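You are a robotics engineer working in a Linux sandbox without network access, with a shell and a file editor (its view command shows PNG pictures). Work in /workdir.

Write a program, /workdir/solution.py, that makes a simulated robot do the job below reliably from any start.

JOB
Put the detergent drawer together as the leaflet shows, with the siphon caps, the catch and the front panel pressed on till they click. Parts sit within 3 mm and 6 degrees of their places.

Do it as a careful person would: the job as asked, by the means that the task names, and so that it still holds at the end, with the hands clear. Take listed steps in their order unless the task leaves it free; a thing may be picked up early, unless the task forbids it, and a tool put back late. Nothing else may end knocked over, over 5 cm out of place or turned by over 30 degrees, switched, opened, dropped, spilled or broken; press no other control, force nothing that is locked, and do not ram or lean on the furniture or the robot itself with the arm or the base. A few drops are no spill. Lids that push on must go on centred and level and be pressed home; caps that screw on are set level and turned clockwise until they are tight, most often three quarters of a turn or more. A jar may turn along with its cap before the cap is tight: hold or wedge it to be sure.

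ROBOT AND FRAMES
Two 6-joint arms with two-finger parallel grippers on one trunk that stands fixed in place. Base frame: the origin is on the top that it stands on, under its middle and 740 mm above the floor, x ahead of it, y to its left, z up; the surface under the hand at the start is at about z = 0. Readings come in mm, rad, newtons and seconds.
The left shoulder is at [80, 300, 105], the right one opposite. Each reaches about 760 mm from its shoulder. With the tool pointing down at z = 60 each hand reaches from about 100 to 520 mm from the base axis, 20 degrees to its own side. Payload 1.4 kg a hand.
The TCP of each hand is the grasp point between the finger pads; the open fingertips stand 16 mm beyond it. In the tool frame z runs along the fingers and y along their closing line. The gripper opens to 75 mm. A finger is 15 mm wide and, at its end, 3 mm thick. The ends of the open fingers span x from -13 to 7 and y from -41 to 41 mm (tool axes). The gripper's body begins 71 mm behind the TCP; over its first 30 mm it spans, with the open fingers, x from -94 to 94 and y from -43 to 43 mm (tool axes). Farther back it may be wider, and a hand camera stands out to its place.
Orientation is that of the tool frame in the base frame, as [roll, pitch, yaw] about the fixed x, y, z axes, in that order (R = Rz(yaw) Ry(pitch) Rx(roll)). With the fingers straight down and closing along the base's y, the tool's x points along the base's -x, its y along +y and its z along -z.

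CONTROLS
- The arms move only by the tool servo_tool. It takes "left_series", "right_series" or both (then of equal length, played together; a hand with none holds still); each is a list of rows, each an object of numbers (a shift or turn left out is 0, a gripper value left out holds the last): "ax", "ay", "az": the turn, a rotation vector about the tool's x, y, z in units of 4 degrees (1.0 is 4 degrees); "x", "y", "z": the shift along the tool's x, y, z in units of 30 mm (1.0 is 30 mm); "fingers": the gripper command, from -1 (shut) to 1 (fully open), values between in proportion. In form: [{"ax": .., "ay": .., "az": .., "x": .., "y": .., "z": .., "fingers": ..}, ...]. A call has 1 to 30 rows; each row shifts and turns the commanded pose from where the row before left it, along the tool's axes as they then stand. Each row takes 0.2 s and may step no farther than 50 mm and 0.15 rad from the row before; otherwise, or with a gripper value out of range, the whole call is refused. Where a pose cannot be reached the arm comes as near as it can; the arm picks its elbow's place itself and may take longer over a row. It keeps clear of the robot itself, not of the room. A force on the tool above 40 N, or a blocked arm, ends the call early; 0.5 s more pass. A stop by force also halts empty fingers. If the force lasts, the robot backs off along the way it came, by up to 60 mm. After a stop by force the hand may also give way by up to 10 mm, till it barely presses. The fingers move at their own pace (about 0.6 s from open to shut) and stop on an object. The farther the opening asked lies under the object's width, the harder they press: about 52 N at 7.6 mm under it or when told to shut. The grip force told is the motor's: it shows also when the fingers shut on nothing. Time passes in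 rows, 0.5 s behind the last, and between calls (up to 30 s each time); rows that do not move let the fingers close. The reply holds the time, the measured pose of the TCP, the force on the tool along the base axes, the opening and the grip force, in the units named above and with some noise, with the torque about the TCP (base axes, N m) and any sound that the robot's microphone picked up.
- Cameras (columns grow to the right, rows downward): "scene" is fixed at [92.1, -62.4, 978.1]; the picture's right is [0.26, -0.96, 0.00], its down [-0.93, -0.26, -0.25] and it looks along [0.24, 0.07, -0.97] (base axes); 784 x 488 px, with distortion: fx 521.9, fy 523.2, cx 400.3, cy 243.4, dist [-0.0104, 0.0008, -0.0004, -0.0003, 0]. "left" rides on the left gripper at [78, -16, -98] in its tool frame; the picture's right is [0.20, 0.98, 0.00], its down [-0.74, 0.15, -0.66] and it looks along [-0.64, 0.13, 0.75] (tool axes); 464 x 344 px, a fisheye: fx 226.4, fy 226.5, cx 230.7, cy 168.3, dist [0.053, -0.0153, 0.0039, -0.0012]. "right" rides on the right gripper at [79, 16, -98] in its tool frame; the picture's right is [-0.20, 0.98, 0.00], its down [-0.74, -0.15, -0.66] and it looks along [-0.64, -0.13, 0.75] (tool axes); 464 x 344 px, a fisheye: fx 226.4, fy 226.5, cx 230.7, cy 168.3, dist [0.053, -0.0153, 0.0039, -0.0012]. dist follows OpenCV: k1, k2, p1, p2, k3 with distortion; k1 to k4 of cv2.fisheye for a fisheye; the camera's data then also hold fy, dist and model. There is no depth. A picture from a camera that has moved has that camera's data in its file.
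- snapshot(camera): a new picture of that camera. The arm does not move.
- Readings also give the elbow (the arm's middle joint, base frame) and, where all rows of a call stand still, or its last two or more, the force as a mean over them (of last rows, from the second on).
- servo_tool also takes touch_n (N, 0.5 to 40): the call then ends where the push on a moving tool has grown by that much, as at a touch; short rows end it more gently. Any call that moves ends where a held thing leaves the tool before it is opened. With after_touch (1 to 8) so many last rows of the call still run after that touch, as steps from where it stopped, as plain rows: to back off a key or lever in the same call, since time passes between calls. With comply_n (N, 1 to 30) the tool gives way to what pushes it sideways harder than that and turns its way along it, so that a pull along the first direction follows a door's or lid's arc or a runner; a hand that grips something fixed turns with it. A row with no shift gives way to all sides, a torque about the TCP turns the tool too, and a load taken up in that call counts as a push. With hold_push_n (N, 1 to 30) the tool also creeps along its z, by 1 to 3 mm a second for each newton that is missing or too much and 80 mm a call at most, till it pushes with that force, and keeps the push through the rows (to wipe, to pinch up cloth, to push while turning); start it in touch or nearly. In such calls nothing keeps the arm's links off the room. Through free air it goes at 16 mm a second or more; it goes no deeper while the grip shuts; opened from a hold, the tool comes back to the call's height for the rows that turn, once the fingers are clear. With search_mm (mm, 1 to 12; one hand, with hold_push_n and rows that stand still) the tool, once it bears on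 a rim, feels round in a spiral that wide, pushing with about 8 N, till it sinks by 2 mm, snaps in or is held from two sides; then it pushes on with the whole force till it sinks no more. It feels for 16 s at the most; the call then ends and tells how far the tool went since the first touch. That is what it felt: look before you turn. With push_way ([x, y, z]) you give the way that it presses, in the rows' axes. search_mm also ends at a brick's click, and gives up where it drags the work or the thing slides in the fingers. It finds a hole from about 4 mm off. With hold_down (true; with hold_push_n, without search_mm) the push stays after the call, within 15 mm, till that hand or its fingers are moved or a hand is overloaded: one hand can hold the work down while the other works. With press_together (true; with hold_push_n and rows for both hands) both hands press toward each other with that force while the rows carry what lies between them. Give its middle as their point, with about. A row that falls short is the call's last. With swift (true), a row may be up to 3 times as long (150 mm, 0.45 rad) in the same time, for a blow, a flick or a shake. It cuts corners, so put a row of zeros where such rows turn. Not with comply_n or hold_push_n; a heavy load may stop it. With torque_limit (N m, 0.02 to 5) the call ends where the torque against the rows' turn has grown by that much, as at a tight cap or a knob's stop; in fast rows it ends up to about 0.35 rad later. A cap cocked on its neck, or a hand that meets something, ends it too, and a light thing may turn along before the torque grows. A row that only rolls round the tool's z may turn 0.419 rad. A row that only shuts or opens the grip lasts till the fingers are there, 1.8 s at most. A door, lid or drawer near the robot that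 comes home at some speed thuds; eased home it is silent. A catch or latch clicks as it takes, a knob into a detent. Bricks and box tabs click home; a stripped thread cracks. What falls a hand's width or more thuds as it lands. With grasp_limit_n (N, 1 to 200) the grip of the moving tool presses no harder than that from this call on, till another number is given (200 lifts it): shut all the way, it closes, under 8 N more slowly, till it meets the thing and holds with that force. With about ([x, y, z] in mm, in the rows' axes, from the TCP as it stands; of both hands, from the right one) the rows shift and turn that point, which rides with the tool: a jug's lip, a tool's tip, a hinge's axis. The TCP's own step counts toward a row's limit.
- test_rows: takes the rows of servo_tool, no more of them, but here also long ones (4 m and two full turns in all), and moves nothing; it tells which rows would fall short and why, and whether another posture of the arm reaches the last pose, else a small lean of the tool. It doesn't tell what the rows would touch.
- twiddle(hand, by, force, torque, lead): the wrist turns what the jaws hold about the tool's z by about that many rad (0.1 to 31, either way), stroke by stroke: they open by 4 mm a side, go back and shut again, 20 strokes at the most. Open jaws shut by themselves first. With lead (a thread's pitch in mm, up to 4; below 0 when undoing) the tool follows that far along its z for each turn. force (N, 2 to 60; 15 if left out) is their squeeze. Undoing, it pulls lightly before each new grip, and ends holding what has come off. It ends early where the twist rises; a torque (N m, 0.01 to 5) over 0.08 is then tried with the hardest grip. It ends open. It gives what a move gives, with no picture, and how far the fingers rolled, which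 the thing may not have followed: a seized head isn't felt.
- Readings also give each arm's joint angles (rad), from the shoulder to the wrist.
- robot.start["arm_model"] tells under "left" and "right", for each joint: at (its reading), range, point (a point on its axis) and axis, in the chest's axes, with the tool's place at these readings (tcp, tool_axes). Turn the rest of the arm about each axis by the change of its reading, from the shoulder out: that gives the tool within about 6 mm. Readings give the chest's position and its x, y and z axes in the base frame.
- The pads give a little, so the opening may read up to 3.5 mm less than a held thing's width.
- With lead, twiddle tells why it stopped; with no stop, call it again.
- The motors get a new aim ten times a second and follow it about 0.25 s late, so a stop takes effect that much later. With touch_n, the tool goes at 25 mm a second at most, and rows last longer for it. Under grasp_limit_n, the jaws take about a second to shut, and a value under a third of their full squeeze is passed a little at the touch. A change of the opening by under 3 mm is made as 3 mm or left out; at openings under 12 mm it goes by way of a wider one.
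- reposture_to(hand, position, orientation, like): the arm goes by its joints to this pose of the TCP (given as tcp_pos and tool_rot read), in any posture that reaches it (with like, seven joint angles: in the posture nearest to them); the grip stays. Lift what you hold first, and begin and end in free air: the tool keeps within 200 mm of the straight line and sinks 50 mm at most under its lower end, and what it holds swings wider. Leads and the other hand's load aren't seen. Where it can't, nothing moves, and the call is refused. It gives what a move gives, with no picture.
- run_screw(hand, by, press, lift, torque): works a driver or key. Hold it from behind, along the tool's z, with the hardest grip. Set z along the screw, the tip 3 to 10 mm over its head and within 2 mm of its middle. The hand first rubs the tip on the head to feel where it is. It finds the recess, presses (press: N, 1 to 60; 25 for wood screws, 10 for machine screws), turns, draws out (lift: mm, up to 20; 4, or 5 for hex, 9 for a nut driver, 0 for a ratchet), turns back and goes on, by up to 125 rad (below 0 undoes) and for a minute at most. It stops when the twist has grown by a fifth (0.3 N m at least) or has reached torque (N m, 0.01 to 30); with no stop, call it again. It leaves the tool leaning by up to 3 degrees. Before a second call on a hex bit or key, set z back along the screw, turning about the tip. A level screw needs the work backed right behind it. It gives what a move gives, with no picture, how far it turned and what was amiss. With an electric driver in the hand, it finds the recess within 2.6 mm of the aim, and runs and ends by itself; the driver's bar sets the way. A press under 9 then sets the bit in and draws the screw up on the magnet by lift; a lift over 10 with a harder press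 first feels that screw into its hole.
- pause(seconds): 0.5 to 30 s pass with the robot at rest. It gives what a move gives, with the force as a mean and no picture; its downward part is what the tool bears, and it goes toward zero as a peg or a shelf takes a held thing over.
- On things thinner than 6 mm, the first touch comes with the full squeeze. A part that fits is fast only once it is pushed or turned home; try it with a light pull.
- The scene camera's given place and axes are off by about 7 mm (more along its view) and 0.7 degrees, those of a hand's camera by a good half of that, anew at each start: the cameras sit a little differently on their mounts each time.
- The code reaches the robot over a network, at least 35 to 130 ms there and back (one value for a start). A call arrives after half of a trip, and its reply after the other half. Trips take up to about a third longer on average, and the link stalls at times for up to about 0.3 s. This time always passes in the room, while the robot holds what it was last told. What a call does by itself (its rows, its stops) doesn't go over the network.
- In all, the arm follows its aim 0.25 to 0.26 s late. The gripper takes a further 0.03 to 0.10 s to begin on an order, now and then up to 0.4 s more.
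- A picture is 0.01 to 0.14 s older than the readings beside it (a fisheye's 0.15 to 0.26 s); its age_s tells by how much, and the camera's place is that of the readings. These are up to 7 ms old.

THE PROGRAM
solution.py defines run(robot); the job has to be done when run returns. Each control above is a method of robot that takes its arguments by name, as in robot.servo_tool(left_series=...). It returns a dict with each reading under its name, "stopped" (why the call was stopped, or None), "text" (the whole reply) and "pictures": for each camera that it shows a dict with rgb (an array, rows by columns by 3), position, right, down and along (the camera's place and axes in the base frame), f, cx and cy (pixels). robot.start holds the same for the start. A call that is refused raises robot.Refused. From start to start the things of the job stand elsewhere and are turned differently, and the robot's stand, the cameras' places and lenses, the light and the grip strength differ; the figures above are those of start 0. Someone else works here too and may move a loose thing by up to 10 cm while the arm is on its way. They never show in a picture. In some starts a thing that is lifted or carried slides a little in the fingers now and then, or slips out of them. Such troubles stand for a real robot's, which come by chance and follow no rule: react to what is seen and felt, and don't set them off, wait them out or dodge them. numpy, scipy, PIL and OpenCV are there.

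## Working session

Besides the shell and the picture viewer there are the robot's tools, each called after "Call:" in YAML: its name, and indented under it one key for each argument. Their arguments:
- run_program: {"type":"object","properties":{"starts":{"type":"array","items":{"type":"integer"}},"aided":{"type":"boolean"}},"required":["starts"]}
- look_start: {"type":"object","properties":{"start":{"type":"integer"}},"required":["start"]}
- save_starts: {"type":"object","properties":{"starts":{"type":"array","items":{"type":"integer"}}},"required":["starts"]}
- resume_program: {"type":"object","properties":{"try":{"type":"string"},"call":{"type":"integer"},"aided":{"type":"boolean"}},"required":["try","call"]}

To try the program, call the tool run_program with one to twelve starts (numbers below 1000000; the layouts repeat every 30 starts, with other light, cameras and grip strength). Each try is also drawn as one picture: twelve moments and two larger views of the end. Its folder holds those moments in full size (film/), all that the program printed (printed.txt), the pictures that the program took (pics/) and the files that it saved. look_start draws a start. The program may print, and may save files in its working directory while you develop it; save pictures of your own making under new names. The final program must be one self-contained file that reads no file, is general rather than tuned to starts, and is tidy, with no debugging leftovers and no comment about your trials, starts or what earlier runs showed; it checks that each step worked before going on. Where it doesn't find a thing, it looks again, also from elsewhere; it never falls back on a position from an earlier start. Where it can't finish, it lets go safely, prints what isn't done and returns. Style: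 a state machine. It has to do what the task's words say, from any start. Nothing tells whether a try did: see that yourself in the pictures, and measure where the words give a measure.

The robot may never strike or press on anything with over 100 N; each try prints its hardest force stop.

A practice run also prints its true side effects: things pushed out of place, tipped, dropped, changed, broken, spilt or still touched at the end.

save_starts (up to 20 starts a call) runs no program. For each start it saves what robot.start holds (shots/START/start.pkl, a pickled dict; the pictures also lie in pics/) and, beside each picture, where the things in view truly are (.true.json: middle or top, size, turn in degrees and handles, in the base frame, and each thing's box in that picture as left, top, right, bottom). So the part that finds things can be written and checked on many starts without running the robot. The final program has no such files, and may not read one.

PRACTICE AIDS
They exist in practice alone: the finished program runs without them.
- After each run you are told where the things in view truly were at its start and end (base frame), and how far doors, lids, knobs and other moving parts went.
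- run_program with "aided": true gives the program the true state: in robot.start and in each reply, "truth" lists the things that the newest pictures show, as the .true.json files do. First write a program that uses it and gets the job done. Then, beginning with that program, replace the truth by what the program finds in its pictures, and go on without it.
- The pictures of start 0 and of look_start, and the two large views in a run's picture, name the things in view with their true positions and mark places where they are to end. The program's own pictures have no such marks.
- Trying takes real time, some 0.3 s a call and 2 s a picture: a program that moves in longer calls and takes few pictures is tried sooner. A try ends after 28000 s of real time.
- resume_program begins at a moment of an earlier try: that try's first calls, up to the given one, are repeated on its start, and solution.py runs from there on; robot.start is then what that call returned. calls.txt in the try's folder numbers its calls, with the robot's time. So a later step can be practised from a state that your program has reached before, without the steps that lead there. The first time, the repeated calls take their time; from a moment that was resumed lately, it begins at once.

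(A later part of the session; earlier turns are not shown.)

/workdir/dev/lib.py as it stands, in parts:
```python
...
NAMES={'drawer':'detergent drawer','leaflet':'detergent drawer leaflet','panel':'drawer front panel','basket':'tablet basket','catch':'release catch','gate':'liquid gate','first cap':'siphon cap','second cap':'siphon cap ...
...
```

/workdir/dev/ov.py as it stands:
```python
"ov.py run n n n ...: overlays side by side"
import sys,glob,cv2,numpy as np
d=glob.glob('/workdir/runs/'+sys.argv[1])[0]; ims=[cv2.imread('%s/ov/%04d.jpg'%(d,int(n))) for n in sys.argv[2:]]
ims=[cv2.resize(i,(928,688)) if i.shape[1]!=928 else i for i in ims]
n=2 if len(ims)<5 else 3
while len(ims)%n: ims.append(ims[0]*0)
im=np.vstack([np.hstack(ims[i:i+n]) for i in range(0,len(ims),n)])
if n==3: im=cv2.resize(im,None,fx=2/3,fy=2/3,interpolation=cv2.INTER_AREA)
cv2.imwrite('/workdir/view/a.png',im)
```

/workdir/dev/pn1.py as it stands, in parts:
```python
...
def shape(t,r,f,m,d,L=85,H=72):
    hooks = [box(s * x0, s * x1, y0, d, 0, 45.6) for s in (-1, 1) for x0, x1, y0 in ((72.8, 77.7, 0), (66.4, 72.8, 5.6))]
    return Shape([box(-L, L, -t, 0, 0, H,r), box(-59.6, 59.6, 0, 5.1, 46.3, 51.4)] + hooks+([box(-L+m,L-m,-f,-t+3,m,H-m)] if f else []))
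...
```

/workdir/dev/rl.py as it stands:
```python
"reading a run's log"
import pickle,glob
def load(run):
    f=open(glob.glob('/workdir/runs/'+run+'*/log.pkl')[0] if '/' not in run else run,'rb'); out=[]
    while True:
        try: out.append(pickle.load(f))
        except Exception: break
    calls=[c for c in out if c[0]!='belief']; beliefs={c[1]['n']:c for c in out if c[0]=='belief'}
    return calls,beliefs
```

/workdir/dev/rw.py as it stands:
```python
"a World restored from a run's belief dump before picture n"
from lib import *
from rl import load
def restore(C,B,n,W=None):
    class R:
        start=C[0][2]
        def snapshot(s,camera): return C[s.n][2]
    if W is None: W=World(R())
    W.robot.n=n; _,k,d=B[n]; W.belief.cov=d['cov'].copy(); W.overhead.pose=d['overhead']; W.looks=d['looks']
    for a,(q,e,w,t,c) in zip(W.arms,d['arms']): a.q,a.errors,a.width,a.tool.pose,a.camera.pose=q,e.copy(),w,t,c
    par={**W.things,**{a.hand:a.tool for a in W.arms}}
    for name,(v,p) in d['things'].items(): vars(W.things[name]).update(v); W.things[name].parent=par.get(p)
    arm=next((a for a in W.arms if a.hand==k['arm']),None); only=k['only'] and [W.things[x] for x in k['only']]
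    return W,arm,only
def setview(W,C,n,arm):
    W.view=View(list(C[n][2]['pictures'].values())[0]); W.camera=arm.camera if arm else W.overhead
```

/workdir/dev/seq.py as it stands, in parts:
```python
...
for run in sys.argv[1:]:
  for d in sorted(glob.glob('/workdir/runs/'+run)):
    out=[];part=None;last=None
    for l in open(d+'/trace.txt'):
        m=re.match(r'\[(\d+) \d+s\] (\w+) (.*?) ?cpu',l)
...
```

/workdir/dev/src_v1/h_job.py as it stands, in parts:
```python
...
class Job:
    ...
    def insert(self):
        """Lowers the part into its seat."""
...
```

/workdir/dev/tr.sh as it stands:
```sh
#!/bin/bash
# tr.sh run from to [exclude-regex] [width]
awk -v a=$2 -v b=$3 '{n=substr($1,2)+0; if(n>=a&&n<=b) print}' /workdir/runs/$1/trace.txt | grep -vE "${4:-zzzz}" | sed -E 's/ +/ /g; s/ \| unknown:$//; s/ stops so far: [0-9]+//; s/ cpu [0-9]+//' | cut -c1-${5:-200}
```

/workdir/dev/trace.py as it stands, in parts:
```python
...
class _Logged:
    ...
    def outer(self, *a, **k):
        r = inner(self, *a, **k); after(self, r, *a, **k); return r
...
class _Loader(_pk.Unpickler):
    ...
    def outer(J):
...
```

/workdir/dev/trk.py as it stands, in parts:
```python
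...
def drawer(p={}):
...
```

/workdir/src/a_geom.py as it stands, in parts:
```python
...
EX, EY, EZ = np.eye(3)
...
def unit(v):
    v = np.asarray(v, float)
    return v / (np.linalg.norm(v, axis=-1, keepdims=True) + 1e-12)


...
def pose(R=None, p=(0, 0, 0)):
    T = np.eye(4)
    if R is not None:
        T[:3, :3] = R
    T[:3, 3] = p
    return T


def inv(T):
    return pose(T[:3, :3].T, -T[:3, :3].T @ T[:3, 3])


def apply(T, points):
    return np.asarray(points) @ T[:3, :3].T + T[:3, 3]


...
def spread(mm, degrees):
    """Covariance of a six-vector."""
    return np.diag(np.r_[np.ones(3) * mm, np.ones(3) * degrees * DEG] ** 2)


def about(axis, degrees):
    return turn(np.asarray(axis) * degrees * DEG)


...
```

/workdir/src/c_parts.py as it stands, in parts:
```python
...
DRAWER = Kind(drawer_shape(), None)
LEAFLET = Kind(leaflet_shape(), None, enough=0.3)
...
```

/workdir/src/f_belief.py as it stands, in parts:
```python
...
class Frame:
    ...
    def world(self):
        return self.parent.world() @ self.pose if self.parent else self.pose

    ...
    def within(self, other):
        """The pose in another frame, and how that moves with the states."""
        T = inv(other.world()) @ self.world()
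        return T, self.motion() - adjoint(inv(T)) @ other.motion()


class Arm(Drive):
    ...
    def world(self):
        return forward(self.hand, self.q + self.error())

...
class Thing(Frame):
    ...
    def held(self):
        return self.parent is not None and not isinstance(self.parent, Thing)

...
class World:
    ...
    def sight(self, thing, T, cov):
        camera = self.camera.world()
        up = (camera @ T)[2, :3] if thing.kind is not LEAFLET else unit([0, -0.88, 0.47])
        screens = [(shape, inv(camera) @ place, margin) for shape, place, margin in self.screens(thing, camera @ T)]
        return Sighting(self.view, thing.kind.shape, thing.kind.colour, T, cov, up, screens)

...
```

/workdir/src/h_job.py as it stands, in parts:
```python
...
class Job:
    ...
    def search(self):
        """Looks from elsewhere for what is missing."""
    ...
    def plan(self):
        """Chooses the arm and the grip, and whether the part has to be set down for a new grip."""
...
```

```bash
cd /workdir; F='look|truth|plan |reach|servo . [0-9][0-9] rows'; for a in "120 68 77" "120 292 301" "123 58 79" "126 15 34" "130 21 41"; do set -- $a; echo "== $1"; dev/tr.sh 017_start$1 $2 $3 "$F" 150 | sed -E 's/ sd \[[^]]*\]//; s/ inhand $//; s/^\[([0-9]+) [0-9]+s\]/\1/'; done
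```

```text
== 120
68 servo l 8 rows [216.7, 433.7, 93.1] F [0.5, 1.5, 2.5] w 40.0 0.0 
69 off 1.60 [ 0.62 0.65 25.03] [-0.47 1. -0.02] lead [ -2. -14. -5. 0. -4. -1.]
70 servo l 8 rows [215.4, 432.3, 94.5] F [-0.8, 1.2, 3.3] w 40.0 0.0 
71 off 1.05 [-0.66 -0.75 26.59] [-0.05 0.11 0.25] lead [ -3. -13. -3. -4. -5. -4.]
72 servo l 8 rows [215.3, 433.3, 67.5] F [0.2, -0.1, 3.0] w 40.0 0.0 
72 glide short by [ 0.6 -0.5 0.8]
72 sink to 0.3 got -0.5
73 off 0.58 [-0.29 0.38 -0.53] [-0.01 0.17 -0.41] lead [ -3. -13. -3. -4. -5. -4.]
74 servo l 2 rows [215.0, 434.2, 67.4] F [-0.1, 1.3, 5.9] w 23.0 52.1 
75 servo l 2 rows [214.7, 434.0, 67.0] F [-1.0, 0.2, 3.1] w 40.0 0.1 
76 servo l 6 rows [215.5, 436.3, 107.7] F [-1.0, -0.4, -4.7] w 40.0 0.1 
== 120
292 grip bleach cup
293 servo l 4 rows [472.1, -24.2, 87.3] F [-5.9, 2.1, -1.3] w 70.1 0.1 
294 servo l 8 rows [472.0, -26.4, 82.6] F [6.2, -2.3, 1.4] w 70.1 0.1 
295 off 2.38 [ 2.02 0.82 23.49] [0.06 0.1 0.77] lead [-1. 5. -4. -2. -0. -5.]
296 servo l 8 rows [471.2, -27.8, 76.5] F [9.9, -3.0, 1.4] w 70.1 0.0 
297 off 1.57 [ 1.22 -0.86 17.14] [ 0.13 -0.16 -0.11] lead [-1. -0. 6. -6. -2. -5.]
298 servo l 5 rows [468.8, -27.1, 54.4] F [12.0, -3.4, 1.0] w 70.1 0.0 
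298 glide short by [1.4 0.4 4.9]
298 sink to 0.3 got -4.6
300 servo l 7 rows [469.8, -27.4, 105.1] F [-0.2, 1.1, -3.0] w 70.1 0.1 
== 123
58 servo l 4 rows [299.0, 346.3, 100.8] F [-0.5, 1.2, 3.1] w 40.0 0.1 
59 servo l 8 rows [299.1, 347.4, 92.7] F [-0.6, 1.8, 2.4] w 40.0 0.1 
60 off 0.51 [-0.04 -0.2 25.28] [-0.31 0.75 0.55] lead [ 3. -9. -9. 0. 1. -4.]
61 servo l 7 rows [298.9, 347.3, 68.6] F [0.6, 1.4, 2.7] w 40.0 0.0 
61 glide short by [-0. 0.1 -0.9]
61 sink to 0.3 got 1.2
63 servo l 3 rows [298.9, 346.8, 66.8] F [0.3, 0.6, 2.2] w 40.0 0.0 
63 glide short by [0.2 0.5 0.5]
63 sink to -0.3 got -0.8
63 off 0.83 [-0.24 -0.52 -0.76] [ 0.27 0.14 -0.26] lead [ 3. -9. -9. 0. 1. -4.]
64 servo l 2 rows [298.4, 347.2, 67.0] F [-0.5, 0.4, 5.8] w 23.0 53.5 
65 servo l 2 rows [299.5, 347.7, 68.2] F [1.7, 0.9, 1.1] w 40.2 0.0 
66 servo l 6 rows [299.2, 347.0, 108.7] F [-1.5, 2.0, -4.4] w 40.2 0.0 
68 servo l 5 rows [300.1, 345.3, 109.5] F [3.8, 0.9, 2.4] w 75.0 0.1 
69 grip panel
70 servo l 4 rows [302.2, 347.1, 101.4] F [0.8, 1.4, 2.9] w 40.0 0.1 
71 servo l 8 rows [300.5, 346.7, 93.8] F [0.7, -0.1, 3.1] w 40.0 0.1 
72 off 1.46 [ 0.09 -1.4 26.56] [-0.12 0.21 0.18] lead [ -2. -6. -10. -2. -0. -5.]
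73 servo l 8 rows [301.0, 348.8, 66.3] F [1.6, -2.1, 3.0] w 40.0 0.1 
73 glide short by [-0.9 -1. 1.3]
73 sink to 0.3 got -1.0
74 off 1.32 [ 1. -0.16 -0.43] [ 0.15 0.26 -0.44] lead [ -2. -6. -10. -2. -0. -5.]
75 servo l 2 rows [303.3, 349.5, 67.9] F [0.7, 0.4, -0.5] w 18.9 37.2 stopped in row 1 (left hand): the force on the tool passed its limit at 4
75 recover panel
76 servo l 6 rows [301.0, 349.3, 104.2] F [-0.5, -0.8, -4.8] w 18.8 53.9, the hardest at 40 N
76 inspect panel
77 repos l 0 rows [300.3, 349.0, 104.1] F [-0.1, -0.5, -2.0] w 18.8 53.6, the hardest at 40 N
78 servo l 7 rows [279.3, 366.0, 130.1] F [-3.8, -3.5, -4.0] w 18.8 53.5, the hardest at 40 N
79 search panel
== 126
15 servo l 4 rows [284.8, 466.0, 97.2] F [1.6, 1.5, 1.2] w 39.4 0.1 
16 servo l 8 rows [285.0, 466.0, 89.7] F [-1.3, 0.3, 2.6] w 39.4 0.0 
17 off 0.51 [ 0.11 -0.34 26.02] [-0.38 0.32 0.53] lead [ -0. -5. -12. 4. 1. 0.]
18 servo l 8 rows [284.4, 466.3, 64.4] F [-0.4, 0.2, 2.4] w 39.4 0.0 
18 glide short by [ 0.5 0. -0.3]
18 sink to 0.3 got 0.6
19 off 0.94 [-0.75 -0.1 0.12] [-0.45 0.13 0.34] lead [ -0. -5. -12. 4. 1. 0.]
20 servo l 2 rows [285.4, 466.2, 64.9] F [-1.4, 1.5, 5.6] w 23.0 54.8 
21 servo l 2 rows [284.2, 466.5, 64.1] F [0.5, 0.1, 2.9] w 40.0 0.1 
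22 servo l 6 rows [286.0, 468.1, 103.3] F [-1.6, 0.2, -2.5] w 40.0 0.1 
24 servo l 5 rows [281.0, 462.4, 108.9] F [2.1, 4.1, 1.6] w 75.0 0.1 
25 grip panel
26 servo l 4 rows [286.5, 470.3, 99.5] F [-0.1, 0.3, 2.5] w 40.0 0.0 
27 servo l 8 rows [286.7, 470.0, 91.8] F [-1.4, 0.8, 1.7] w 40.0 0.1 
28 off 0.75 [ 0.04 0.55 26.48] [0.08 0.47 0.49] lead [ 1. -8. -11. 1. -2. -3.]
29 servo l 8 rows [287.9, 468.5, 66.4] F [-0.9, 0.2, 2.8] w 40.0 0.0 
29 glide short by [-1.5 0.6 -0.4]
29 sink to 0.3 got 0.7
30 off 1.35 [ 0.95 -0.8 0.61] [ 0.02 -0.29 -0.34] lead [ 1. -8. -11. 1. -2. -3.]
31 servo l 2 rows [288.2, 468.3, 66.4] F [-0.4, 1.3, 4.3] w 23.1 55.0 
32 servo l 2 rows [287.9, 467.0, 65.6] F [-0.5, 1.4, 1.8] w 40.1 0.1 
33 servo l 6 rows [289.7, 466.6, 105.9] F [-1.3, 0.7, -4.1] w 40.1 0.1 
== 130
21 grip panel
22 servo l 4 rows [294.6, 278.3, 101.0] F [-0.2, -0.5, 3.2] w 39.5 0.1 
23 servo l 8 rows [294.1, 279.8, 93.2] F [0.4, 2.2, 2.8] w 39.5 0.2 
24 off 0.81 [-0.03 0.77 25.81] [0.27 0.64 0.04] lead [ 4. -8. -8. 0. 0. 0.]
25 servo l 7 rows [294.4, 278.8, 67.4] F [-0.1, 1.0, 2.6] w 39.5 0.0 
25 glide short by [-0.5 0.3 0.5]
25 sink to 0.3 got -0.2
26 off 0.44 [ 0.21 0.02 -0.38] [ 0.29 0.46 -0.15] lead [ 4. -8. -8. 0. 0. 0.]
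27 servo l 2 rows [295.7, 279.1, 67.6] F [0.1, 1.1, 5.3] w 23.0 56.0 
28 servo l 2 rows [295.7, 279.8, 68.1] F [-0.2, 0.8, 0.7] w 40.0 0.2 
29 servo l 6 rows [298.3, 279.2, 107.6] F [-0.6, 1.1, -4.2] w 40.0 0.1 
31 servo l 5 rows [293.1, 281.3, 109.1] F [3.8, -1.3, 2.7] w 75.0 0.0 
32 grip panel
33 servo l 4 rows [293.1, 281.1, 102.3] F [-0.4, -0.9, 2.1] w 40.0 0.1 
34 servo l 8 rows [292.3, 281.6, 94.8] F [-1.2, 1.3, 2.2] w 40.0 0.1 
35 off 0.54 [-0.23 0.34 26.6 ] [0.28 0.43 0.36] lead [-1. -7. -9. 0. -4. -5.]
36 servo l 8 rows [292.0, 280.0, 66.4] F [-0.1, 0.7, 3.9] w 40.0 0.0 
36 glide short by [0.3 1.4 2.3]
36 sink to 0.3 got -2.0
37 off 1.02 [-0.03 -0.92 -2.08] [-0.13 0.3 -0.42] lead [-1. -7. -9. 0. -4. -5.]
38 servo l 2 rows [293.9, 279.9, 66.4] F [-1.2, 0.9, 4.7] w 23.0 55.8 
39 servo l 2 rows [293.8, 279.7, 66.4] F [0.1, 0.8, 2.0] w 40.0 0.0 
40 servo l 6 rows [294.8, 279.7, 106.7] F [0.4, 0.7, -4.0] w 40.0 0.1 
```

```bash
cd /workdir; cat > dev/grips.py <<'E'
"grips.py runs: every grip with its outcome"
import sys,re,glob
for d in sorted(glob.glob('/workdir/runs/'+sys.argv[1])):
    L=open(d+'/trace.txt').read().splitlines(); plan=None
    for i,l in enumerate(L):
        m=re.search(r'\] plan (.*) (left|right) w (\d+) pad (\[.*?\]) (\S+)',l)
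        if m: plan=m.groups()
        if re.search(r'\] grip ',l) and re.search(sys.argv[2],plan[0]+' '+plan[2]):
            offs=[];sinks=[];shut=None;F=None
            for k in L[i+1:]:
                if re.search(r'\] \w+ .*cpu',k): nxt=k.split()[2]; break
                m=re.search(r' off (\S+) \[(.*?)\]',k)
                if m: offs.append((float(m[1]),[float(x) for x in m[2].split()]))
                m=re.search(r'got (\S+)',k)
                if m: sinks.append(m[1])
                m=re.search(r' 2 rows .* F (\[.*?\]) w (\S+) (\S+)',k)
                if m and shut is None and sinks: shut=m[2]; F=m[1]
            print(d[-3:],l.split()[0][1:],plan[0].split()[0],plan[1][0],plan[2],re.sub(r'[ .]+',' ',plan[3]),plan[4],'n',len(offs),'sinks',*sinks,'last',offs[-1:] and offs[-1][1],'shut',shut,nxt)
E
python3 dev/grips.py '017_*' 'panel 20' | grep -v 128
```

```text
120 66 panel l 20 [ 0 -10 64 ] -15 n 3 sinks -0.5 last [-0.29, 0.38, -0.53] shut 23.0 plan
120 79 panel l 20 [ 0 -10 62 ] +0 n 2 sinks 0.6 last [-0.35, -0.32, 0.66] shut 18.9 carry
121 65 panel l 20 [ 0 -10 62 ] +0 n 3 sinks 0.1 last [-1.1, -0.17, -0.41] shut 18.8 carry
122 62 panel l 20 [ 0 -10 64 ] +0 n 2 sinks -0.3 last [-0.21, -0.9, -0.08] shut 18.8 carry
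123 57 panel l 20 [ 0 -10 64 ] -15 n 2 sinks 1.2 -0.8 last [-0.24, -0.52, -0.76] shut 23.0 plan
123 69 panel l 20 [ 0 -10 66 ] -30 n 2 sinks -1.0 last [1.0, -0.16, -0.43] shut 18.9 recover
124 61 panel l 20 [ 0 -10 64 ] +0 n 2 sinks -0.3 last [-1.52, 1.22, -0.14] shut 18.9 carry
125 60 panel l 20 [ 0 -10 64 ] +0 n 2 sinks -0.1 last [-0.7, -0.08, 0.09] shut 18.9 carry
126 14 panel l 20 [ 0 -10 62 ] +15 n 2 sinks 0.6 last [-0.75, -0.1, 0.12] shut 23.0 plan
126 25 panel l 20 [ 0 -10 62 ] +0 n 2 sinks 0.7 last [0.95, -0.8, 0.61] shut 23.1 plan
126 36 panel l 20 [ 0 -10 62 ] +0 n 2 sinks 0.6 last [-1.08, -1.05, 0.78] shut 18.9 carry
126 175 panel l 20 [ 0 -10 66 ] +15 n 4 sinks 0.8 0.2 last [-0.57, 0.25, 0.21] shut 18.9 carry
126 299 panel r 20 [ 20 -10 64 ] -15 n 3 sinks -0.0 last [-1.27, 0.37, -0.48] shut 23.1 plan
126 313 panel l 20 [ 0 -10 66 ] +15 n 3 sinks -0.1 last [-0.87, -0.03, 0.07] shut 18.9 carry
127 63 panel l 20 [ 0 -10 62 ] +0 n 2 sinks -0.2 last [-0.02, -0.08, -0.89] shut 23.1 plan
127 74 panel l 20 [ 0 -10 64 ] -15 n 2 sinks 0.0 last [-0.55, -0.61, -0.27] shut 22.8 recover
129 59 panel l 20 [ 0 -10 64 ] -15 n 3 sinks 0.9 last [1.27, -0.63, 0.43] shut 18.6 carry
130 21 panel l 20 [ 0 -10 62 ] +0 n 2 sinks -0.2 last [0.21, 0.02, -0.38] shut 23.0 plan
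130 32 panel l 20 [ 0 -10 64 ] -15 n 2 sinks -2.0 last [-0.03, -0.92, -2.08] shut 23.0 plan
130 43 panel l 20 [ 0 -10 66 ] -30 n 2 sinks -0.3 last [0.06, -0.66, 0.04] shut 18.9 carry
131 63 panel l 20 [ 0 -10 64 ] -15 n 1 sinks 1.3 6.8 last [-1.14, 0.32, 23.61] shut None plan
131 73 panel l 20 [ 0 -10 66 ] -30 n 2 sinks 0.6 last [0.28, 1.01, 0.44] shut 18.6 carry
```

```bash
cd /workdir; cat > dev/t.sh <<'E'
#!/bin/bash
# t.sh run from to [exclude]: short trace
dev/tr.sh $1 $2 $3 "${4:-look|truth}" 400 | sed -E 's/ sd \[[^]]*\]//; s/ lead \[[^]]*\]//; s/ inhand $//; s/^\[([0-9]+) [0-9]+s\]/\1/; s/servo //; s/ rows / /; s/; the commanded.*//; s/, the hardest at.*//; s/, / /g; s/\[ /[/g' | cut -c1-${5:-170}
E
chmod +x dev/t.sh; dev/t.sh 017_start131 108 109;  dev/t.sh 017_start131 126 163; dev/t.sh 017_start123 451 452; dev/t.sh 017_start123 490 502
```

```text
108 ribbing 7.54
108 ribbing 0.28
108 ribbing 0.00
108 ribbing 0.00
108 plan catch
108 plan catch right w 30 pad [0. 0. 27.] +15 +15 [454. -161. 14.] final
108 reach catch
109 l 19 [271.0 444.6 394.1] F [1.7 -0.7 -3.6] w 0.0 40.7 
126 r 8 [459.9 -32.8 78.3] F [8.6 2.6 1.5] w 29.3 52.3 
128 off 2.64 [0.58 -2.22 12.77] [-1.65 0.04 -1.15] inhand [0.29 -0.5 0.57 -0.83 0.6 0.46]
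129 r 8 [459.5 -31.9 79.1] F [11.0 2.0 2.6] w 29.3 52.2 
131 off 1.53 [-0.1 -1.45 14.96] [1.84 0.59 0.25] inhand [-1.41 -0.39 -1.28 -0.43 2.66 0.33]
132 r 8 [458.6 -29.6 81.3] F [7.9 3.1 2.7] w 29.3 52.8 
134 off 3.55 [3.49 -0.35 20.31] [-1.77 -0.65 -0.18] inhand [1.94 -0.32 -3.78 -0.99 1. 0.63]
135 r 8 [455.5 -31.3 74.7] F [10.9 3.7 2.8] w 29.3 52.4 
137 off 1.66 [-0.58 -1.43 13.3 ] [0.47 0.54 0.36] inhand [0.76 -0.38 -4.11 -0.63 1.79 0.5 ]
137 off 1.66 [-0.58 -1.43 13.3 ] [0.47 0.54 0.36] inhand [0.76 -0.38 -4.11 -0.63 1.79 0.5 ]
138 r 5 [454.8 -28.3 70.3] F [9.4 3.6 3.7] w 29.3 52.2 
138 glide short by [1. -1.6 -5.5] vs seat [-1.76 -0.86 9.47 0.26 0.34 0.11]
138 sink to 4.0 got 9.5
138 lower catch
139 r 6 [454.9 -27.7 69.9] F [8.8 2.4 5.1] w 29.3 52.4 
139 glide short by [-0.2 -0.7 -12.7] vs seat [-2.74 -0.22 9.73 1.3 0.96 0.12]
139 sink to -3.0 got 9.7
139 start_over catch
140 r 7 [454.9 -27.9 112.6] F [-8.3 -4.2 -3.9] w 29.3 52.4 
140 carry catch
142 l 16 [269.1 444.0 395.7] F [0.6 -1.7 -4.6] w 0.0 40.8 
143 r 4 [459.4 -30.0 123.7] F [-1.0 -0.5 -2.8] w 29.3 52.1 
144 watch catch
145 r 6 [460.9 -31.4 99.6] F [6.2 3.2 2.3] w 29.3 52.7 
146 l 18 [336.4 22.8 146.7] F [1.3 0.6 2.9] w 0.0 40.2 
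147 enter catch
148 r 8 [461.3 -33.5 79.2] F [8.1 2.8 2.0] w 29.3 52.6 
150 off 1.31 [1.01 -0.68 16.07] [-0.15 -0.7 0.32] inhand [3.14 -1.09 -1.54 -1.37 1.24 0.7 ]
151 r 8 [460.4 -32.3 78.8] F [9.4 3.9 1.2] w 29.3 52.3 
153 off 0.75 [-0.11 0.63 16.54] [-0.29 -0.05 -0.36] inhand [3.78 -1.15 -2.37 -1.52 0.72 1.21]
154 r 8 [458.9 -32.0 64.8] F [9.4 3.8 2.1] w 29.3 52.5 
154 glide short by [1.6 -1.3 1.2] vs seat [-1.86 -0.97 2.8 0.28 -0.11 0.29]
154 sink to 4.0 got 2.8
154 lower catch
155 r 3 [458.5 -31.6 61.8] F [9.0 3.1 3.7] w 29.3 52.1 
155 glide short by [0.4 -0.5 -3.1] vs seat [-2.51 -1.16 0.12 0.65 0.23 0.33]
155 sink to -3.0 got 0.1
155 press catch
156 r 3 [458.5 -32.6 60.2] F [5.8 1.8 10.2] w 29.3 51.8 
157 r 3 [457.7 -33.3 59.5] F [4.4 0.1 15.2] w 29.3 51.9 
158 r 3 [457.1 -33.8 59.0] F [-2.1 -1.3 16.5] w 29.3 52.2 
159 r 3 [455.8 -34.4 57.4] F [-1.6 -1.0 21.1] w 29.3 52.3 
160 r 3 [454.1 -35.4 52.4] F [-1.8 -1.8 25.5] w 29.3 52.4 
161 r 3 [453.6 -35.8 51.9] F [1.1 0.4 29.1] w 29.3 52.0 
162 r 3 [458.3 -33.4 58.8] F [4.0 1.8 5.5] w 29.3 53.3 stopped in row 3 (right hand): the arm was blocked (hand on something outside)
162 recover catch
162 start_over catch
163 r 8 [455.2 -34.4 111.2] F [-1.6 -0.9 -3.2] w 29.3 52.3
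163 carry catch
451 check first cap
451 checked first cap taps 0 [1.44 0.33 6.11 0.45 -1.2 -0. ] click next_step
451 next_step first cap
451 plan second cap
451 plan second cap right w 16 pad [0. 0. 62.] -41 +45 [544. -82. 13.] final
451 reach second cap
452 l 19 [272.0 441.7 394.4] F [0.8 -1.0 -3.8] w 0.0 41.5
490 off 2.08 [-0.22 1.88 22.26] [-1.94 1.19 -0.9 ] inhand [2.29 1.5 6.8 0.64 -13.44 1.01]
491 r 8 [265.8 -34.5 101.8] F [2.1 -1.5 2.6] w 14.8 37.4
493 off 2.89 [-0.67 -2.32 24.72] [-0.6 1.44 -2.37] inhand [0.28 0.61 4.65 0.49 -13.34 0.63]
493 off 2.89 [-0.67 -2.32 24.72] [-0.6 1.44 -2.37] inhand [0.28 0.61 4.65 0.49 -13.34 0.63]
494 r 4 [267.1 -31.3 95.0] F [-4.8 -0.8 0.5] w 14.8 37.6
494 glide short by [-1.8 -1.5 2.5] vs seat [0.23 0.71 17.46 -0.31 1.55 -1.1 ]
494 sink to 20.0 got 17.5
494 lower second cap
495 r 9 [266.5 -29.8 78.2] F [-0.1 -1.4 5.4] w 14.8 37.0
495 glide short by [1.1 -1.5 -3.7] vs seat [-0.6 3.22 0.69 0.5 1.95 -1.29]
495 sink to -3.0 got 0.7
495 press second cap
496 r 3 [266.8 -30.0 75.6] F [-1.9 -3.5 13.5] w 14.8 37.1
497 r 3 [266.8 -30.7 74.6] F [-1.8 -3.5 17.2] w 14.8 37.6
498 r 3 [266.2 -31.0 73.1] F [1.4 -4.2 21.0] w 14.8 37.1
499 r 3 [264.7 -31.9 69.0] F [1.6 -3.8 25.1] w 14.8 37.2
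500 r 3 [264.9 -32.2 68.0] F [-0.2 -3.2 29.2] w 14.8 37.7
501 r 3 [264.8 -32.5 67.3] F [0.9 -4.6 34.8] w 14.8 37.7
502 r 3 [266.5 -30.6 76.0] F [1.9 -1.2 3.2] w 14.8 37.4 stopped in row 3 (right hand): the arm was blocked (hand on something outside)
502 recover second cap
502 start_over second cap
```

```bash
cd /workdir; dev/t.sh 017_start131 121 153 'servo|off|glide|sink' 200; python3 dev/ov.py 017_start131 130 131 152 153
```

```text
122 look right drawer:0.88/79%/x18 panel:0.63/62%/x7 softener:0.88/28%/x1 catch:0.81/56%/x5 leaflet:0.83/32%/x18
122 vs truth drawer(21 2 -0 t0/0 y-89/-89) panel(20 -1 -0 t2/0 y-89/-89) softener(23 3 -0 t0/0 y-25/155) catch(21 1 -5 t3/2 y-87/-88)
122 watch catch
125 look left drawer:0.85/68%/x4 catch:0.62/69%/x21
125 vs truth drawer(21 1 -0 t0/0 y-89/-89) catch(22 1 -0 t2/2 y-89/-90)
125 enter catch
127 look right drawer:0.91/80%/x19 catch:0.69/59%/x5
127 vs truth drawer(21 1 -0 t0/0 y-89/-89) catch(21 0 -4 t1/3 y-89/-90)
128 look left catch:0.64/73%/x35 drawer:MISS(0.09)
128 vs truth drawer(21 1 -0 t0/0 y-89/-89) catch(21 1 -7 t2/3 y-90/-90)
130 look right drawer:0.88/80%/x2 catch:0.78/53%/x19
130 vs truth drawer(20 1 -0 t0/0 y-89/-89) catch(20 -0 -7 t2/1 y-88/-89)
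131 look left catch:0.66/68%/x17 drawer:MISS(0.40)
131 vs truth drawer(20 1 -0 t0/0 y-89/-89) catch(21 0 -7 t2/1 y-88/-89)
133 look right drawer:0.89/80%/x1 catch:0.79/53%/x3
133 vs truth drawer(20 1 -0 t0/0 y-89/-89) catch(21 -1 -7 t0/3 y-89/-89)
134 look left drawer:0.84/64%/x254 catch:0.70/68%/x34
134 vs truth drawer(17 4 -0 t0/0 y-89/-89) catch(20 1 -3 t2/3 y-89/-89)
136 look right drawer:0.86/81%/x45 catch:0.62/61%/x11
136 vs truth drawer(20 1 -0 t0/0 y-89/-89) catch(20 1 -4 t1/2 y-89/-89)
137 look left drawer:0.85/62%/x62 catch:0.61/68%/x1
137 vs truth drawer(17 4 -0 t0/0 y-89/-89) catch(20 1 -3 t1/2 y-89/-89)
138 lower catch
139 start_over catch
140 carry catch
141 look right drawer:0.92/78%/x9 catch:0.78/56%/x8
141 vs truth drawer(20 3 -0 t0/0 y-88/-89) catch(23 3 -5 t2/1 y-89/-89)
144 look right drawer:0.93/76%/x14 panel:0.62/60%/x3 softener:0.88/27%/x4 catch:0.80/54%/x3 leaflet:0.86/31%/x18
144 vs truth drawer(20 2 -0 t0/0 y-88/-89) panel(20 -0 -0 t2/0 y-89/-89) softener(23 3 -0 t0/0 y-25/155) catch(22 1 -7 t3/3 y-89/-89)
144 watch catch
147 look left drawer:0.78/73%/x1 catch:0.70/67%/x40
147 vs truth drawer(20 2 -0 t0/0 y-89/-89) catch(22 2 1 t2/3 y-90/-89)
147 enter catch
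149 look right drawer:0.89/79%/x3 catch:0.81/62%/x44
149 vs truth drawer(20 2 -0 t0/0 y-89/-89) catch(21 1 -5 t1/2 y-88/-88)
150 look left catch:0.59/69%/x46 drawer:MISS(0.15)
150 vs truth drawer(20 2 -0 t0/0 y-89/-89) catch(21 5 -5 t1/2 y-88/-88)
152 look right drawer:0.88/79%/x0 catch:0.73/59%/x43
152 vs truth drawer(20 2 -0 t0/0 y-89/-89) catch(20 0 -6 t1/2 y-88/-88)
153 look left catch:0.58/70%/x49 drawer:MISS(0.15)
153 vs truth drawer(20 2 -0 t0/0 y-89/-89) catch(21 4 -4 t0/2 y-89/-88)
```

View /workdir/view/a.png

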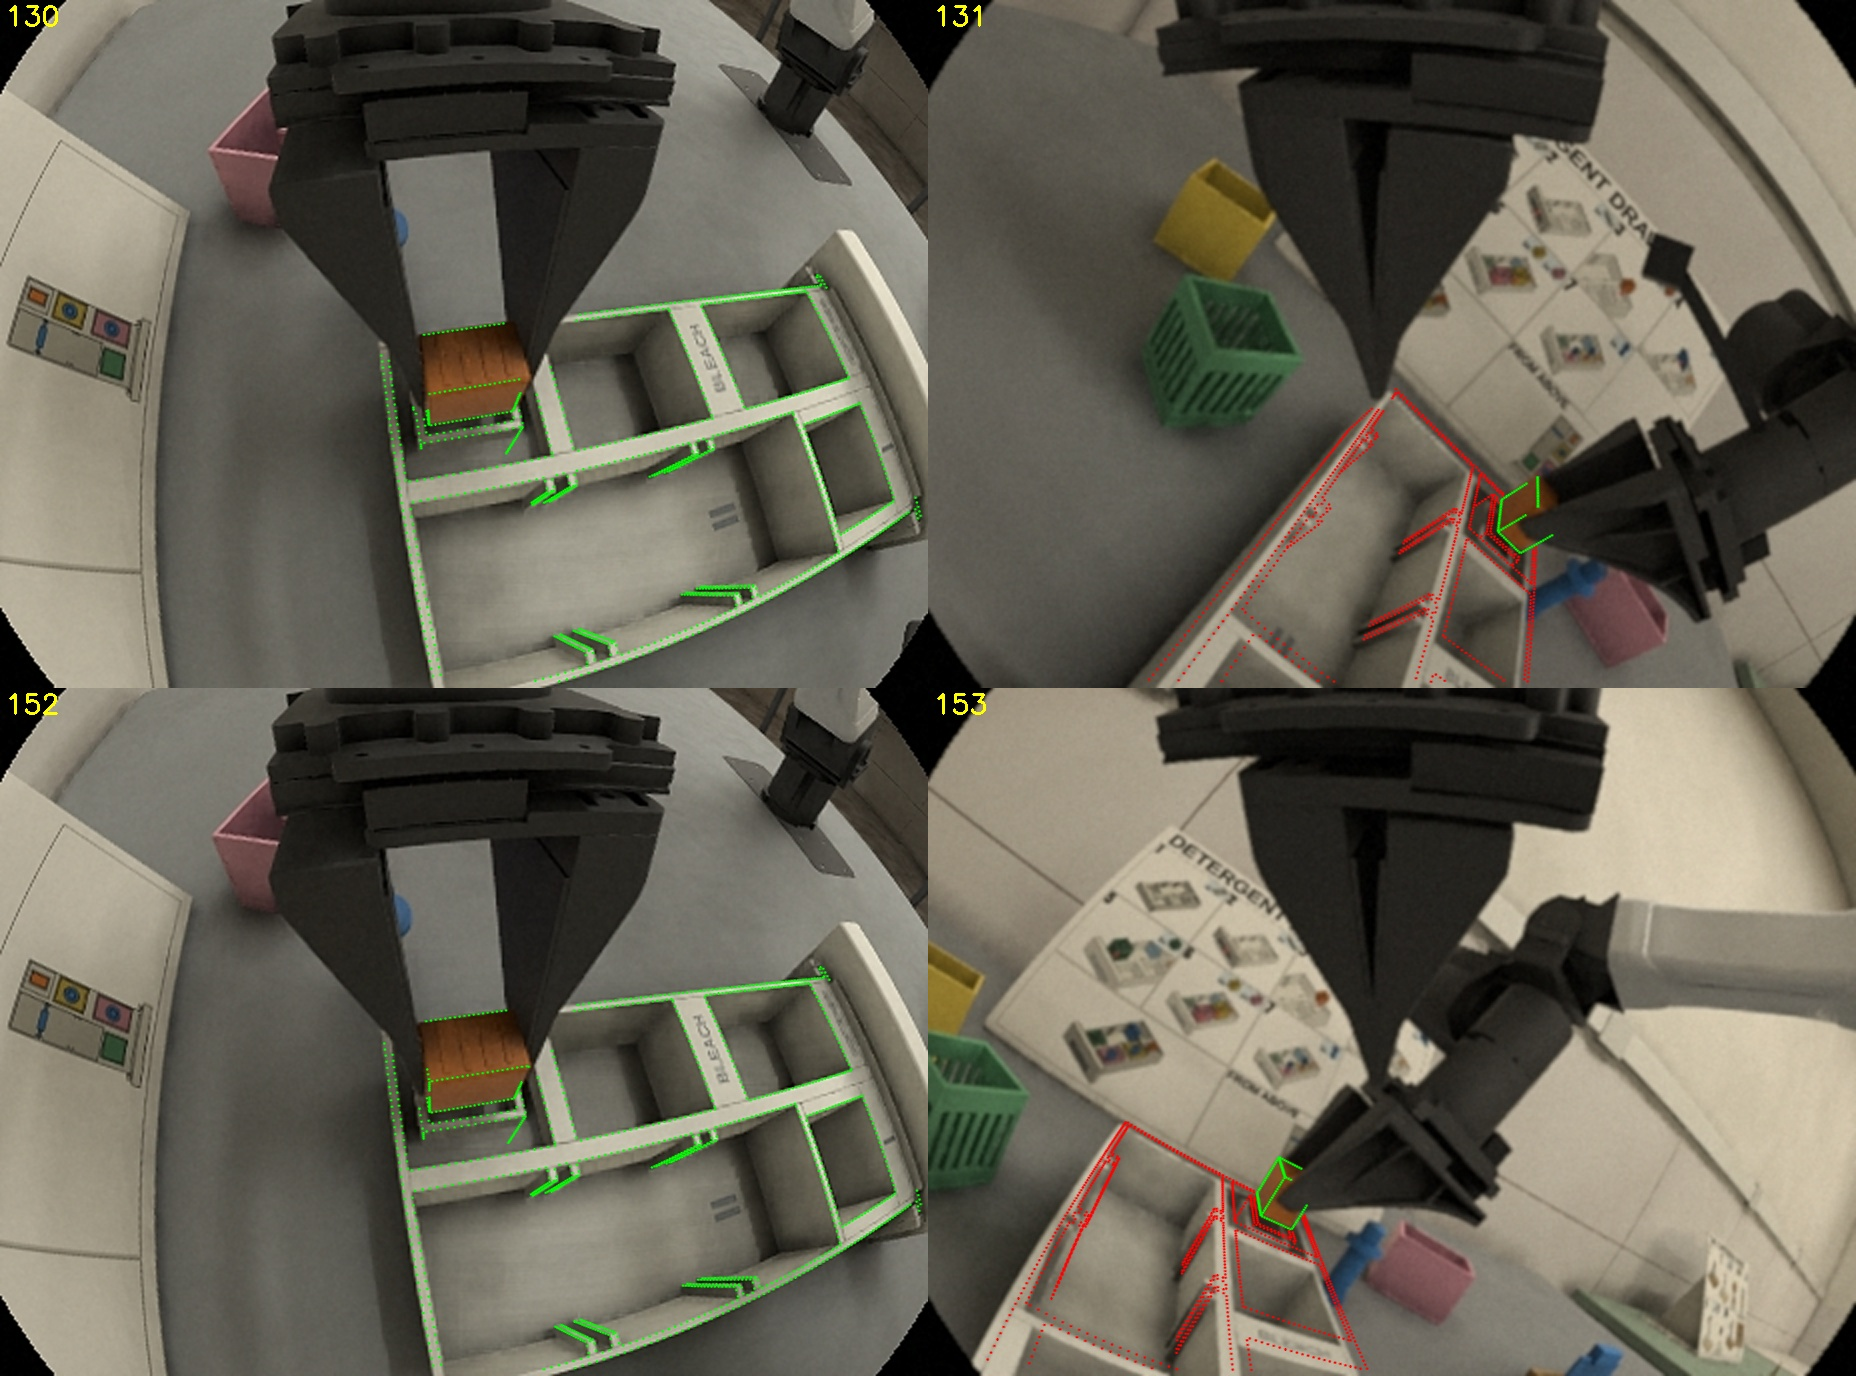

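```bash
cd /workdir; dev/t.sh 017_start131 109 121 'zzz' 200; python3 - <<'E'
import sys; sys.path.insert(0,'dev')
from rl import *
C,B=load('017_start131')
for n in (124,126,129,132,135,138,146,148,151,154):
    print(n,C[n][2]['left_tcp_pos'],C[n][2]['left_tool_rot'],C[n][2]['time_s'])
for n in (125,128,147,150): p=C[n][2]['pictures']['left']; print(n,p['position'],p['along'],p.get('age_s'))
E
```

```text
109 l 19 [271.0 444.6 394.1] F [1.7 -0.7 -3.6] w 0.0 40.7 
110 r 20 [431.4 -163.5 100.6] F [-8.9 0.0 -2.4] w 74.1 0.1 
111 look right drawer:0.83/20%/x20 softener:0.91/64%/x5 second:0.78/98%/x4 stand:0.79/74%/x7 gate:0.59/64%/x7 catch:0.72/88%/x19
111 vs truth drawer(21 1 -0 t0/0 y-89/-89) softener(23 3 -0 t0/0 y-25/155) catch(22 2 -0 t0/0 y-82/-83) gate(24 1 -0 t3/3 y-89/-90) second(22 3 -0 t0/0 y-1/-95)
111 grip catch
112 r 7 [428.5 -162.3 57.9] F [0.5 0.6 2.8] w 50.2 0.0 
113 r 8 [428.3 -162.2 49.7] F [0.1 -1.0 2.5] w 50.2 0.1 
114 look right catch:0.72/99%/x25
114 vs truth catch(22 2 -1 t0/0 y-82/-83)
114 off 1.15 [-0.67 -0.47 21.42] [-0.04 0.07 -0.53]
115 r 7 [427.8 -161.9 28.8] F [0.8 0.3 2.8] w 50.2 0.1 
115 glide short by [0.9 -0. 0.1]
115 sink to 0.3 got 0.2
116 look right catch:0.85/100%/x7
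116 vs truth catch(22 2 -1 t0/0 y-82/-83)
117 r 2 [426.9 -161.8 25.5] F [-0.3 -1.3 2.0] w 50.2 0.2 
117 glide short by [1.9 -0.3 2.1]
117 sink to -0.3 got -2.4
117 off 2.05 [-1.94 0.35 -2.38] [-0.19 0.31 0.38]
118 r 2 [426.9 -161.8 25.1] F [-1.3 -1.0 3.2] w 29.3 52.4 
119 r 11 [428.2 -161.5 117.1] F [-6.6 0.1 -3.7] w 29.3 52.7 
119 carry catch
120 look right drawer:0.97/22%/x20 catch:0.78/59%/x3
120 vs truth drawer(21 1 -0 t0/0 y-89/-89) catch(24 -0 -4 t1/1 y-82/-83)
121 r 7 [452.3 -29.4 123.6] F [-11.1 -4.3 -4.0] w 29.3 52.5 
124 [362.3, 94.7, 110.1] [-2.506, 0.295, -2.746] 212.9
126 [363.4, 93.9, 110.6] [-2.501, 0.297, -2.74] 215.3
129 [363.0, 93.8, 110.1] [-2.501, 0.295, -2.742] 219.8
132 [362.7, 93.7, 109.8] [-2.503, 0.295, -2.742] 224.7
135 [362.5, 93.6, 109.5] [-2.503, 0.293, -2.742] 227.3
138 [362.3, 93.6, 109.3] [-2.503, 0.293, -2.744] 229.3
146 [336.4, 22.8, 146.7] [-2.537, 0.857, 3.108] 245.2
148 [337.4, 21.8, 148.0] [-2.528, 0.862, 3.117] 247.8
151 [337.1, 21.8, 147.5] [-2.529, 0.862, 3.115] 251.4
154 [336.7, 21.7, 146.9] [-2.529, 0.861, 3.116] 254.9
125 [251.8  97.4 172. ] [ 8.847e-01 -4.000e-04 -4.662e-01] 0.19
128 [252.2  96.9 172. ] [ 0.8852  0.     -0.4652] 0.165
147 [218.6  68.7 146.2] [ 0.936  -0.3503  0.036 ] 0.164
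150 [218.8  68.2 146.3] [ 0.936 -0.35   0.038] 0.163
```

```bash
cd /workdir/dev; cat > bias.py <<'E'
"depth bias of each kind's sighting, against the truth, in pictures that show the drawer well"
from rw import *
out=[]
for run in sys.argv[2:]:
    C,B=load(run); W=None; ns=sorted(n for n in B if B[n][1]['arm'] and n<len(C))
    ns=[n for n in ns][::2]
    for n in ns:
        nxt=[m for m in B if m>n]
        W,arm,only=restore(C,B,n,W); tr=C[n][2].get('truth',[])
        d=[x for x in tr if x['name']=='detergent drawer']
        if not d or not W.drawer.known: continue
        setview(W,C,n,arm)
        T,sl=W.drawer.within(W.camera); s=W.sight(W.drawer,T,sl@W.belief.cov@sl.T+spread(1,.5))
        if s.score<.8 or s.seen<.5: continue
        s=W.sight(W.drawer,s.pose,spread(1,.5))
        D=W.drawer.world(); yaw=np.degrees(np.arctan2(D[1,0],D[0,0]))
        cam=pose(about(EZ,d[0]['yaw']),np.r_[d[0]['centre'][:2],0])@inv(s.pose); fix=s.pose@inv(T)
        for name,t in W.things.items():
            c=[x for x in tr if x['name']==NAMES.get(name,name)]
            if not t.known or not c or t.kind in(DRAWER,LEAFLET): continue
            G=t.within(W.camera)[0]; G=G if t.parent is arm.tool else fix@G
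            dist=np.linalg.norm(apply(G,t.kind.shape.middle))
            if dist>330: continue
            p=W.sight(t,G,spread(2,1.5))
            if p.score<.55 or p.seen<.35: continue
            ray=unit(inv(p.pose)[:3,3]-t.kind.shape.middle); cov=spread(1,1.5); cov[:3,:3]+=np.outer(ray,ray)*(dist/25)**2
            for _ in range(2): p=W.sight(t,p.pose,cov*.999)
            if p.score<.55: continue
            m=apply(p.pose,t.kind.shape.middle); x=min(c,key=lambda x:np.linalg.norm(apply(cam,m)-x['centre'])); true=apply(inv(cam),x['centre'])
            if np.linalg.norm(m-true)>25: continue
            out.append(dict(run=run,n=n,name=name,own=t.parent is arm.tool,held=t.held(),fitted=t.fitted,dist=dist,depth=np.linalg.norm(m)-np.linalg.norm(true),side=np.linalg.norm(np.cross(unit(true),m-true)),score=p.score,seen=p.seen,ray=ray,tilt=x['tilt']))
pickle.dump(out,open(sys.argv[1],'wb'))
E
cat > bias2.py <<'E'
import pickle,sys,numpy as np
R=sum((pickle.load(open(f,'rb')) for f in sys.argv[1:]),[])
for k in ('panel','catch','gate','basket','bleach','softener','cap'):
    for label,f in(('own',lambda r:r['own']),('helper',lambda r:r['held'] and not r['own']),('table',lambda r:not r['held'] and not r['fitted']),('fitted',lambda r:r['fitted'])):
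        S=[r for r in R if k in r['name'] and f(r)]
        if len(S)>3:
            d=np.array([r['depth'] for r in S]); print('%-9s %-7s n %3d dist %3.0f depth err med %5.1f q25 %5.1f q75 %5.1f  pct %5.2f side %.1f'%(k,label,len(S),np.median([r['dist'] for r in S]),np.median(d),*np.percentile(d,[25,75]),np.median([100*r['depth']/r['dist'] for r in S]),np.median([r['side'] for r in S])))
E
(timeout 570 python3 bias.py /tmp/b1.pkl 017_start12{0,2,4,5} 017_start130 &) ; timeout 570 python3 bias.py /tmp/b2.pkl 017_start12{3,6,9} ; sleep 30; ls /tmp/b?.pkl; python3 bias2.py /tmp/b?.pkl
```

```text
/tmp/b1.pkl
/tmp/b2.pkl
panel     own     n  30 dist 163 depth err med   7.4 q25   4.2 q75   9.7  pct  4.54 side 8.8
panel     table   n  14 dist 189 depth err med   1.3 q25   0.6 q75   1.7  pct  0.61 side 0.8
panel     fitted  n  30 dist 269 depth err med   1.7 q25   0.7 q75   3.5  pct  0.63 side 1.1
catch     own     n   9 dist 146 depth err med   3.7 q25   2.5 q75   4.2  pct  2.55 side 0.9
catch     helper  n  13 dist 233 depth err med   6.0 q25   4.5 q75   6.8  pct  2.64 side 0.6
catch     table   n  19 dist 220 depth err med   3.9 q25   2.9 q75   7.1  pct  2.04 side 0.6
catch     fitted  n  44 dist 232 depth err med   4.8 q25   4.3 q75   9.3  pct  3.15 side 0.9
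gate      own     n  15 dist 145 depth err med   2.3 q25   1.8 q75   3.1  pct  1.66 side 0.7
gate      helper  n   9 dist 268 depth err med   2.9 q25   2.3 q75   3.0  pct  1.08 side 0.8
gate      table   n  14 dist 226 depth err med   7.5 q25   3.6 q75  12.6  pct  3.14 side 1.8
gate      fitted  n  21 dist 252 depth err med   4.9 q25   3.5 q75   6.3  pct  1.88 side 0.9
basket    own     n   4 dist 160 depth err med  -0.8 q25  -1.2 q75  -0.5  pct -0.51 side 1.1
basket    table   n   5 dist 219 depth err med   0.4 q25   0.3 q75   1.5  pct  0.22 side 1.5
basket    fitted  n  24 dist 272 depth err med   0.6 q25   0.4 q75   1.1  pct  0.25 side 0.9
bleach    table   n  23 dist 258 depth err med   2.3 q25   0.5 q75   3.4  pct  0.74 side 1.1
bleach    fitted  n  14 dist 246 depth err med   0.2 q25  -0.5 q75   0.4  pct  0.09 side 0.6
softener  table   n  28 dist 265 depth err med   1.2 q25   0.2 q75   1.9  pct  0.40 side 0.7
softener  fitted  n  13 dist 242 depth err med  -0.6 q25  -1.3 q75  -0.1  pct -0.24 side 0.7
cap       table   n  55 dist 261 depth err med   0.6 q25  -1.0 q75   2.2  pct  0.20 side 1.0
cap       fitted  n   9 dist 212 depth err med  -4.6 q25  -7.6 q75  -3.8  pct -2.16 side 0.6
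```

```bash
cd /workdir; cat dev/crop.py; python3 dev/crop.py 017_start131 6 116:180,110,290,220 130:180,110,290,220 125:230,190,340,300
```

```text
"crop.py run zoom n:x0,y0,x1,y1 ...: enlarged raw crops, in the coordinates of the overlays"
import sys,cv2,numpy as np
sys.path.insert(0,'/workdir/dev')
from rl import load
C,B=load(sys.argv[1]); z=float(sys.argv[2]); ims=[]
for a in sys.argv[3:]:
    n,_,b=a.partition(':'); p=list(C[int(n)][2]['pictures'].values())[0]; im=p['rgb'][:,:,::-1]
    if p['model']=='fisheye': im=im[::-1,::-1]
    if b: x0,y0,x1,y1=[int(v)//2 for v in b.split(',')]; im=im[y0:y1,x0:x1]
    im=cv2.resize(im,None,fx=z,fy=z,interpolation=cv2.INTER_CUBIC); cv2.putText(im,n,(5,22),0,.8,(0,255,255),2); ims.append(im)
rows=[[]]
for im in ims:
    if sum(i.shape[1] for i in rows[-1])+im.shape[1]>1900 and rows[-1]: rows.append([])
    rows[-1].append(im)
R=[np.hstack([np.pad(i,((0,max(j.shape[0] for j in r)-i.shape[0]),(0,0),(0,0))) for i in r]) for r in rows]
cv2.imwrite('/workdir/view/a.png',np.vstack([np.pad(r,((0,0),(0,max(j.shape[1] for j in R)-r.shape[1]),(0,0))) for r in R]))
```

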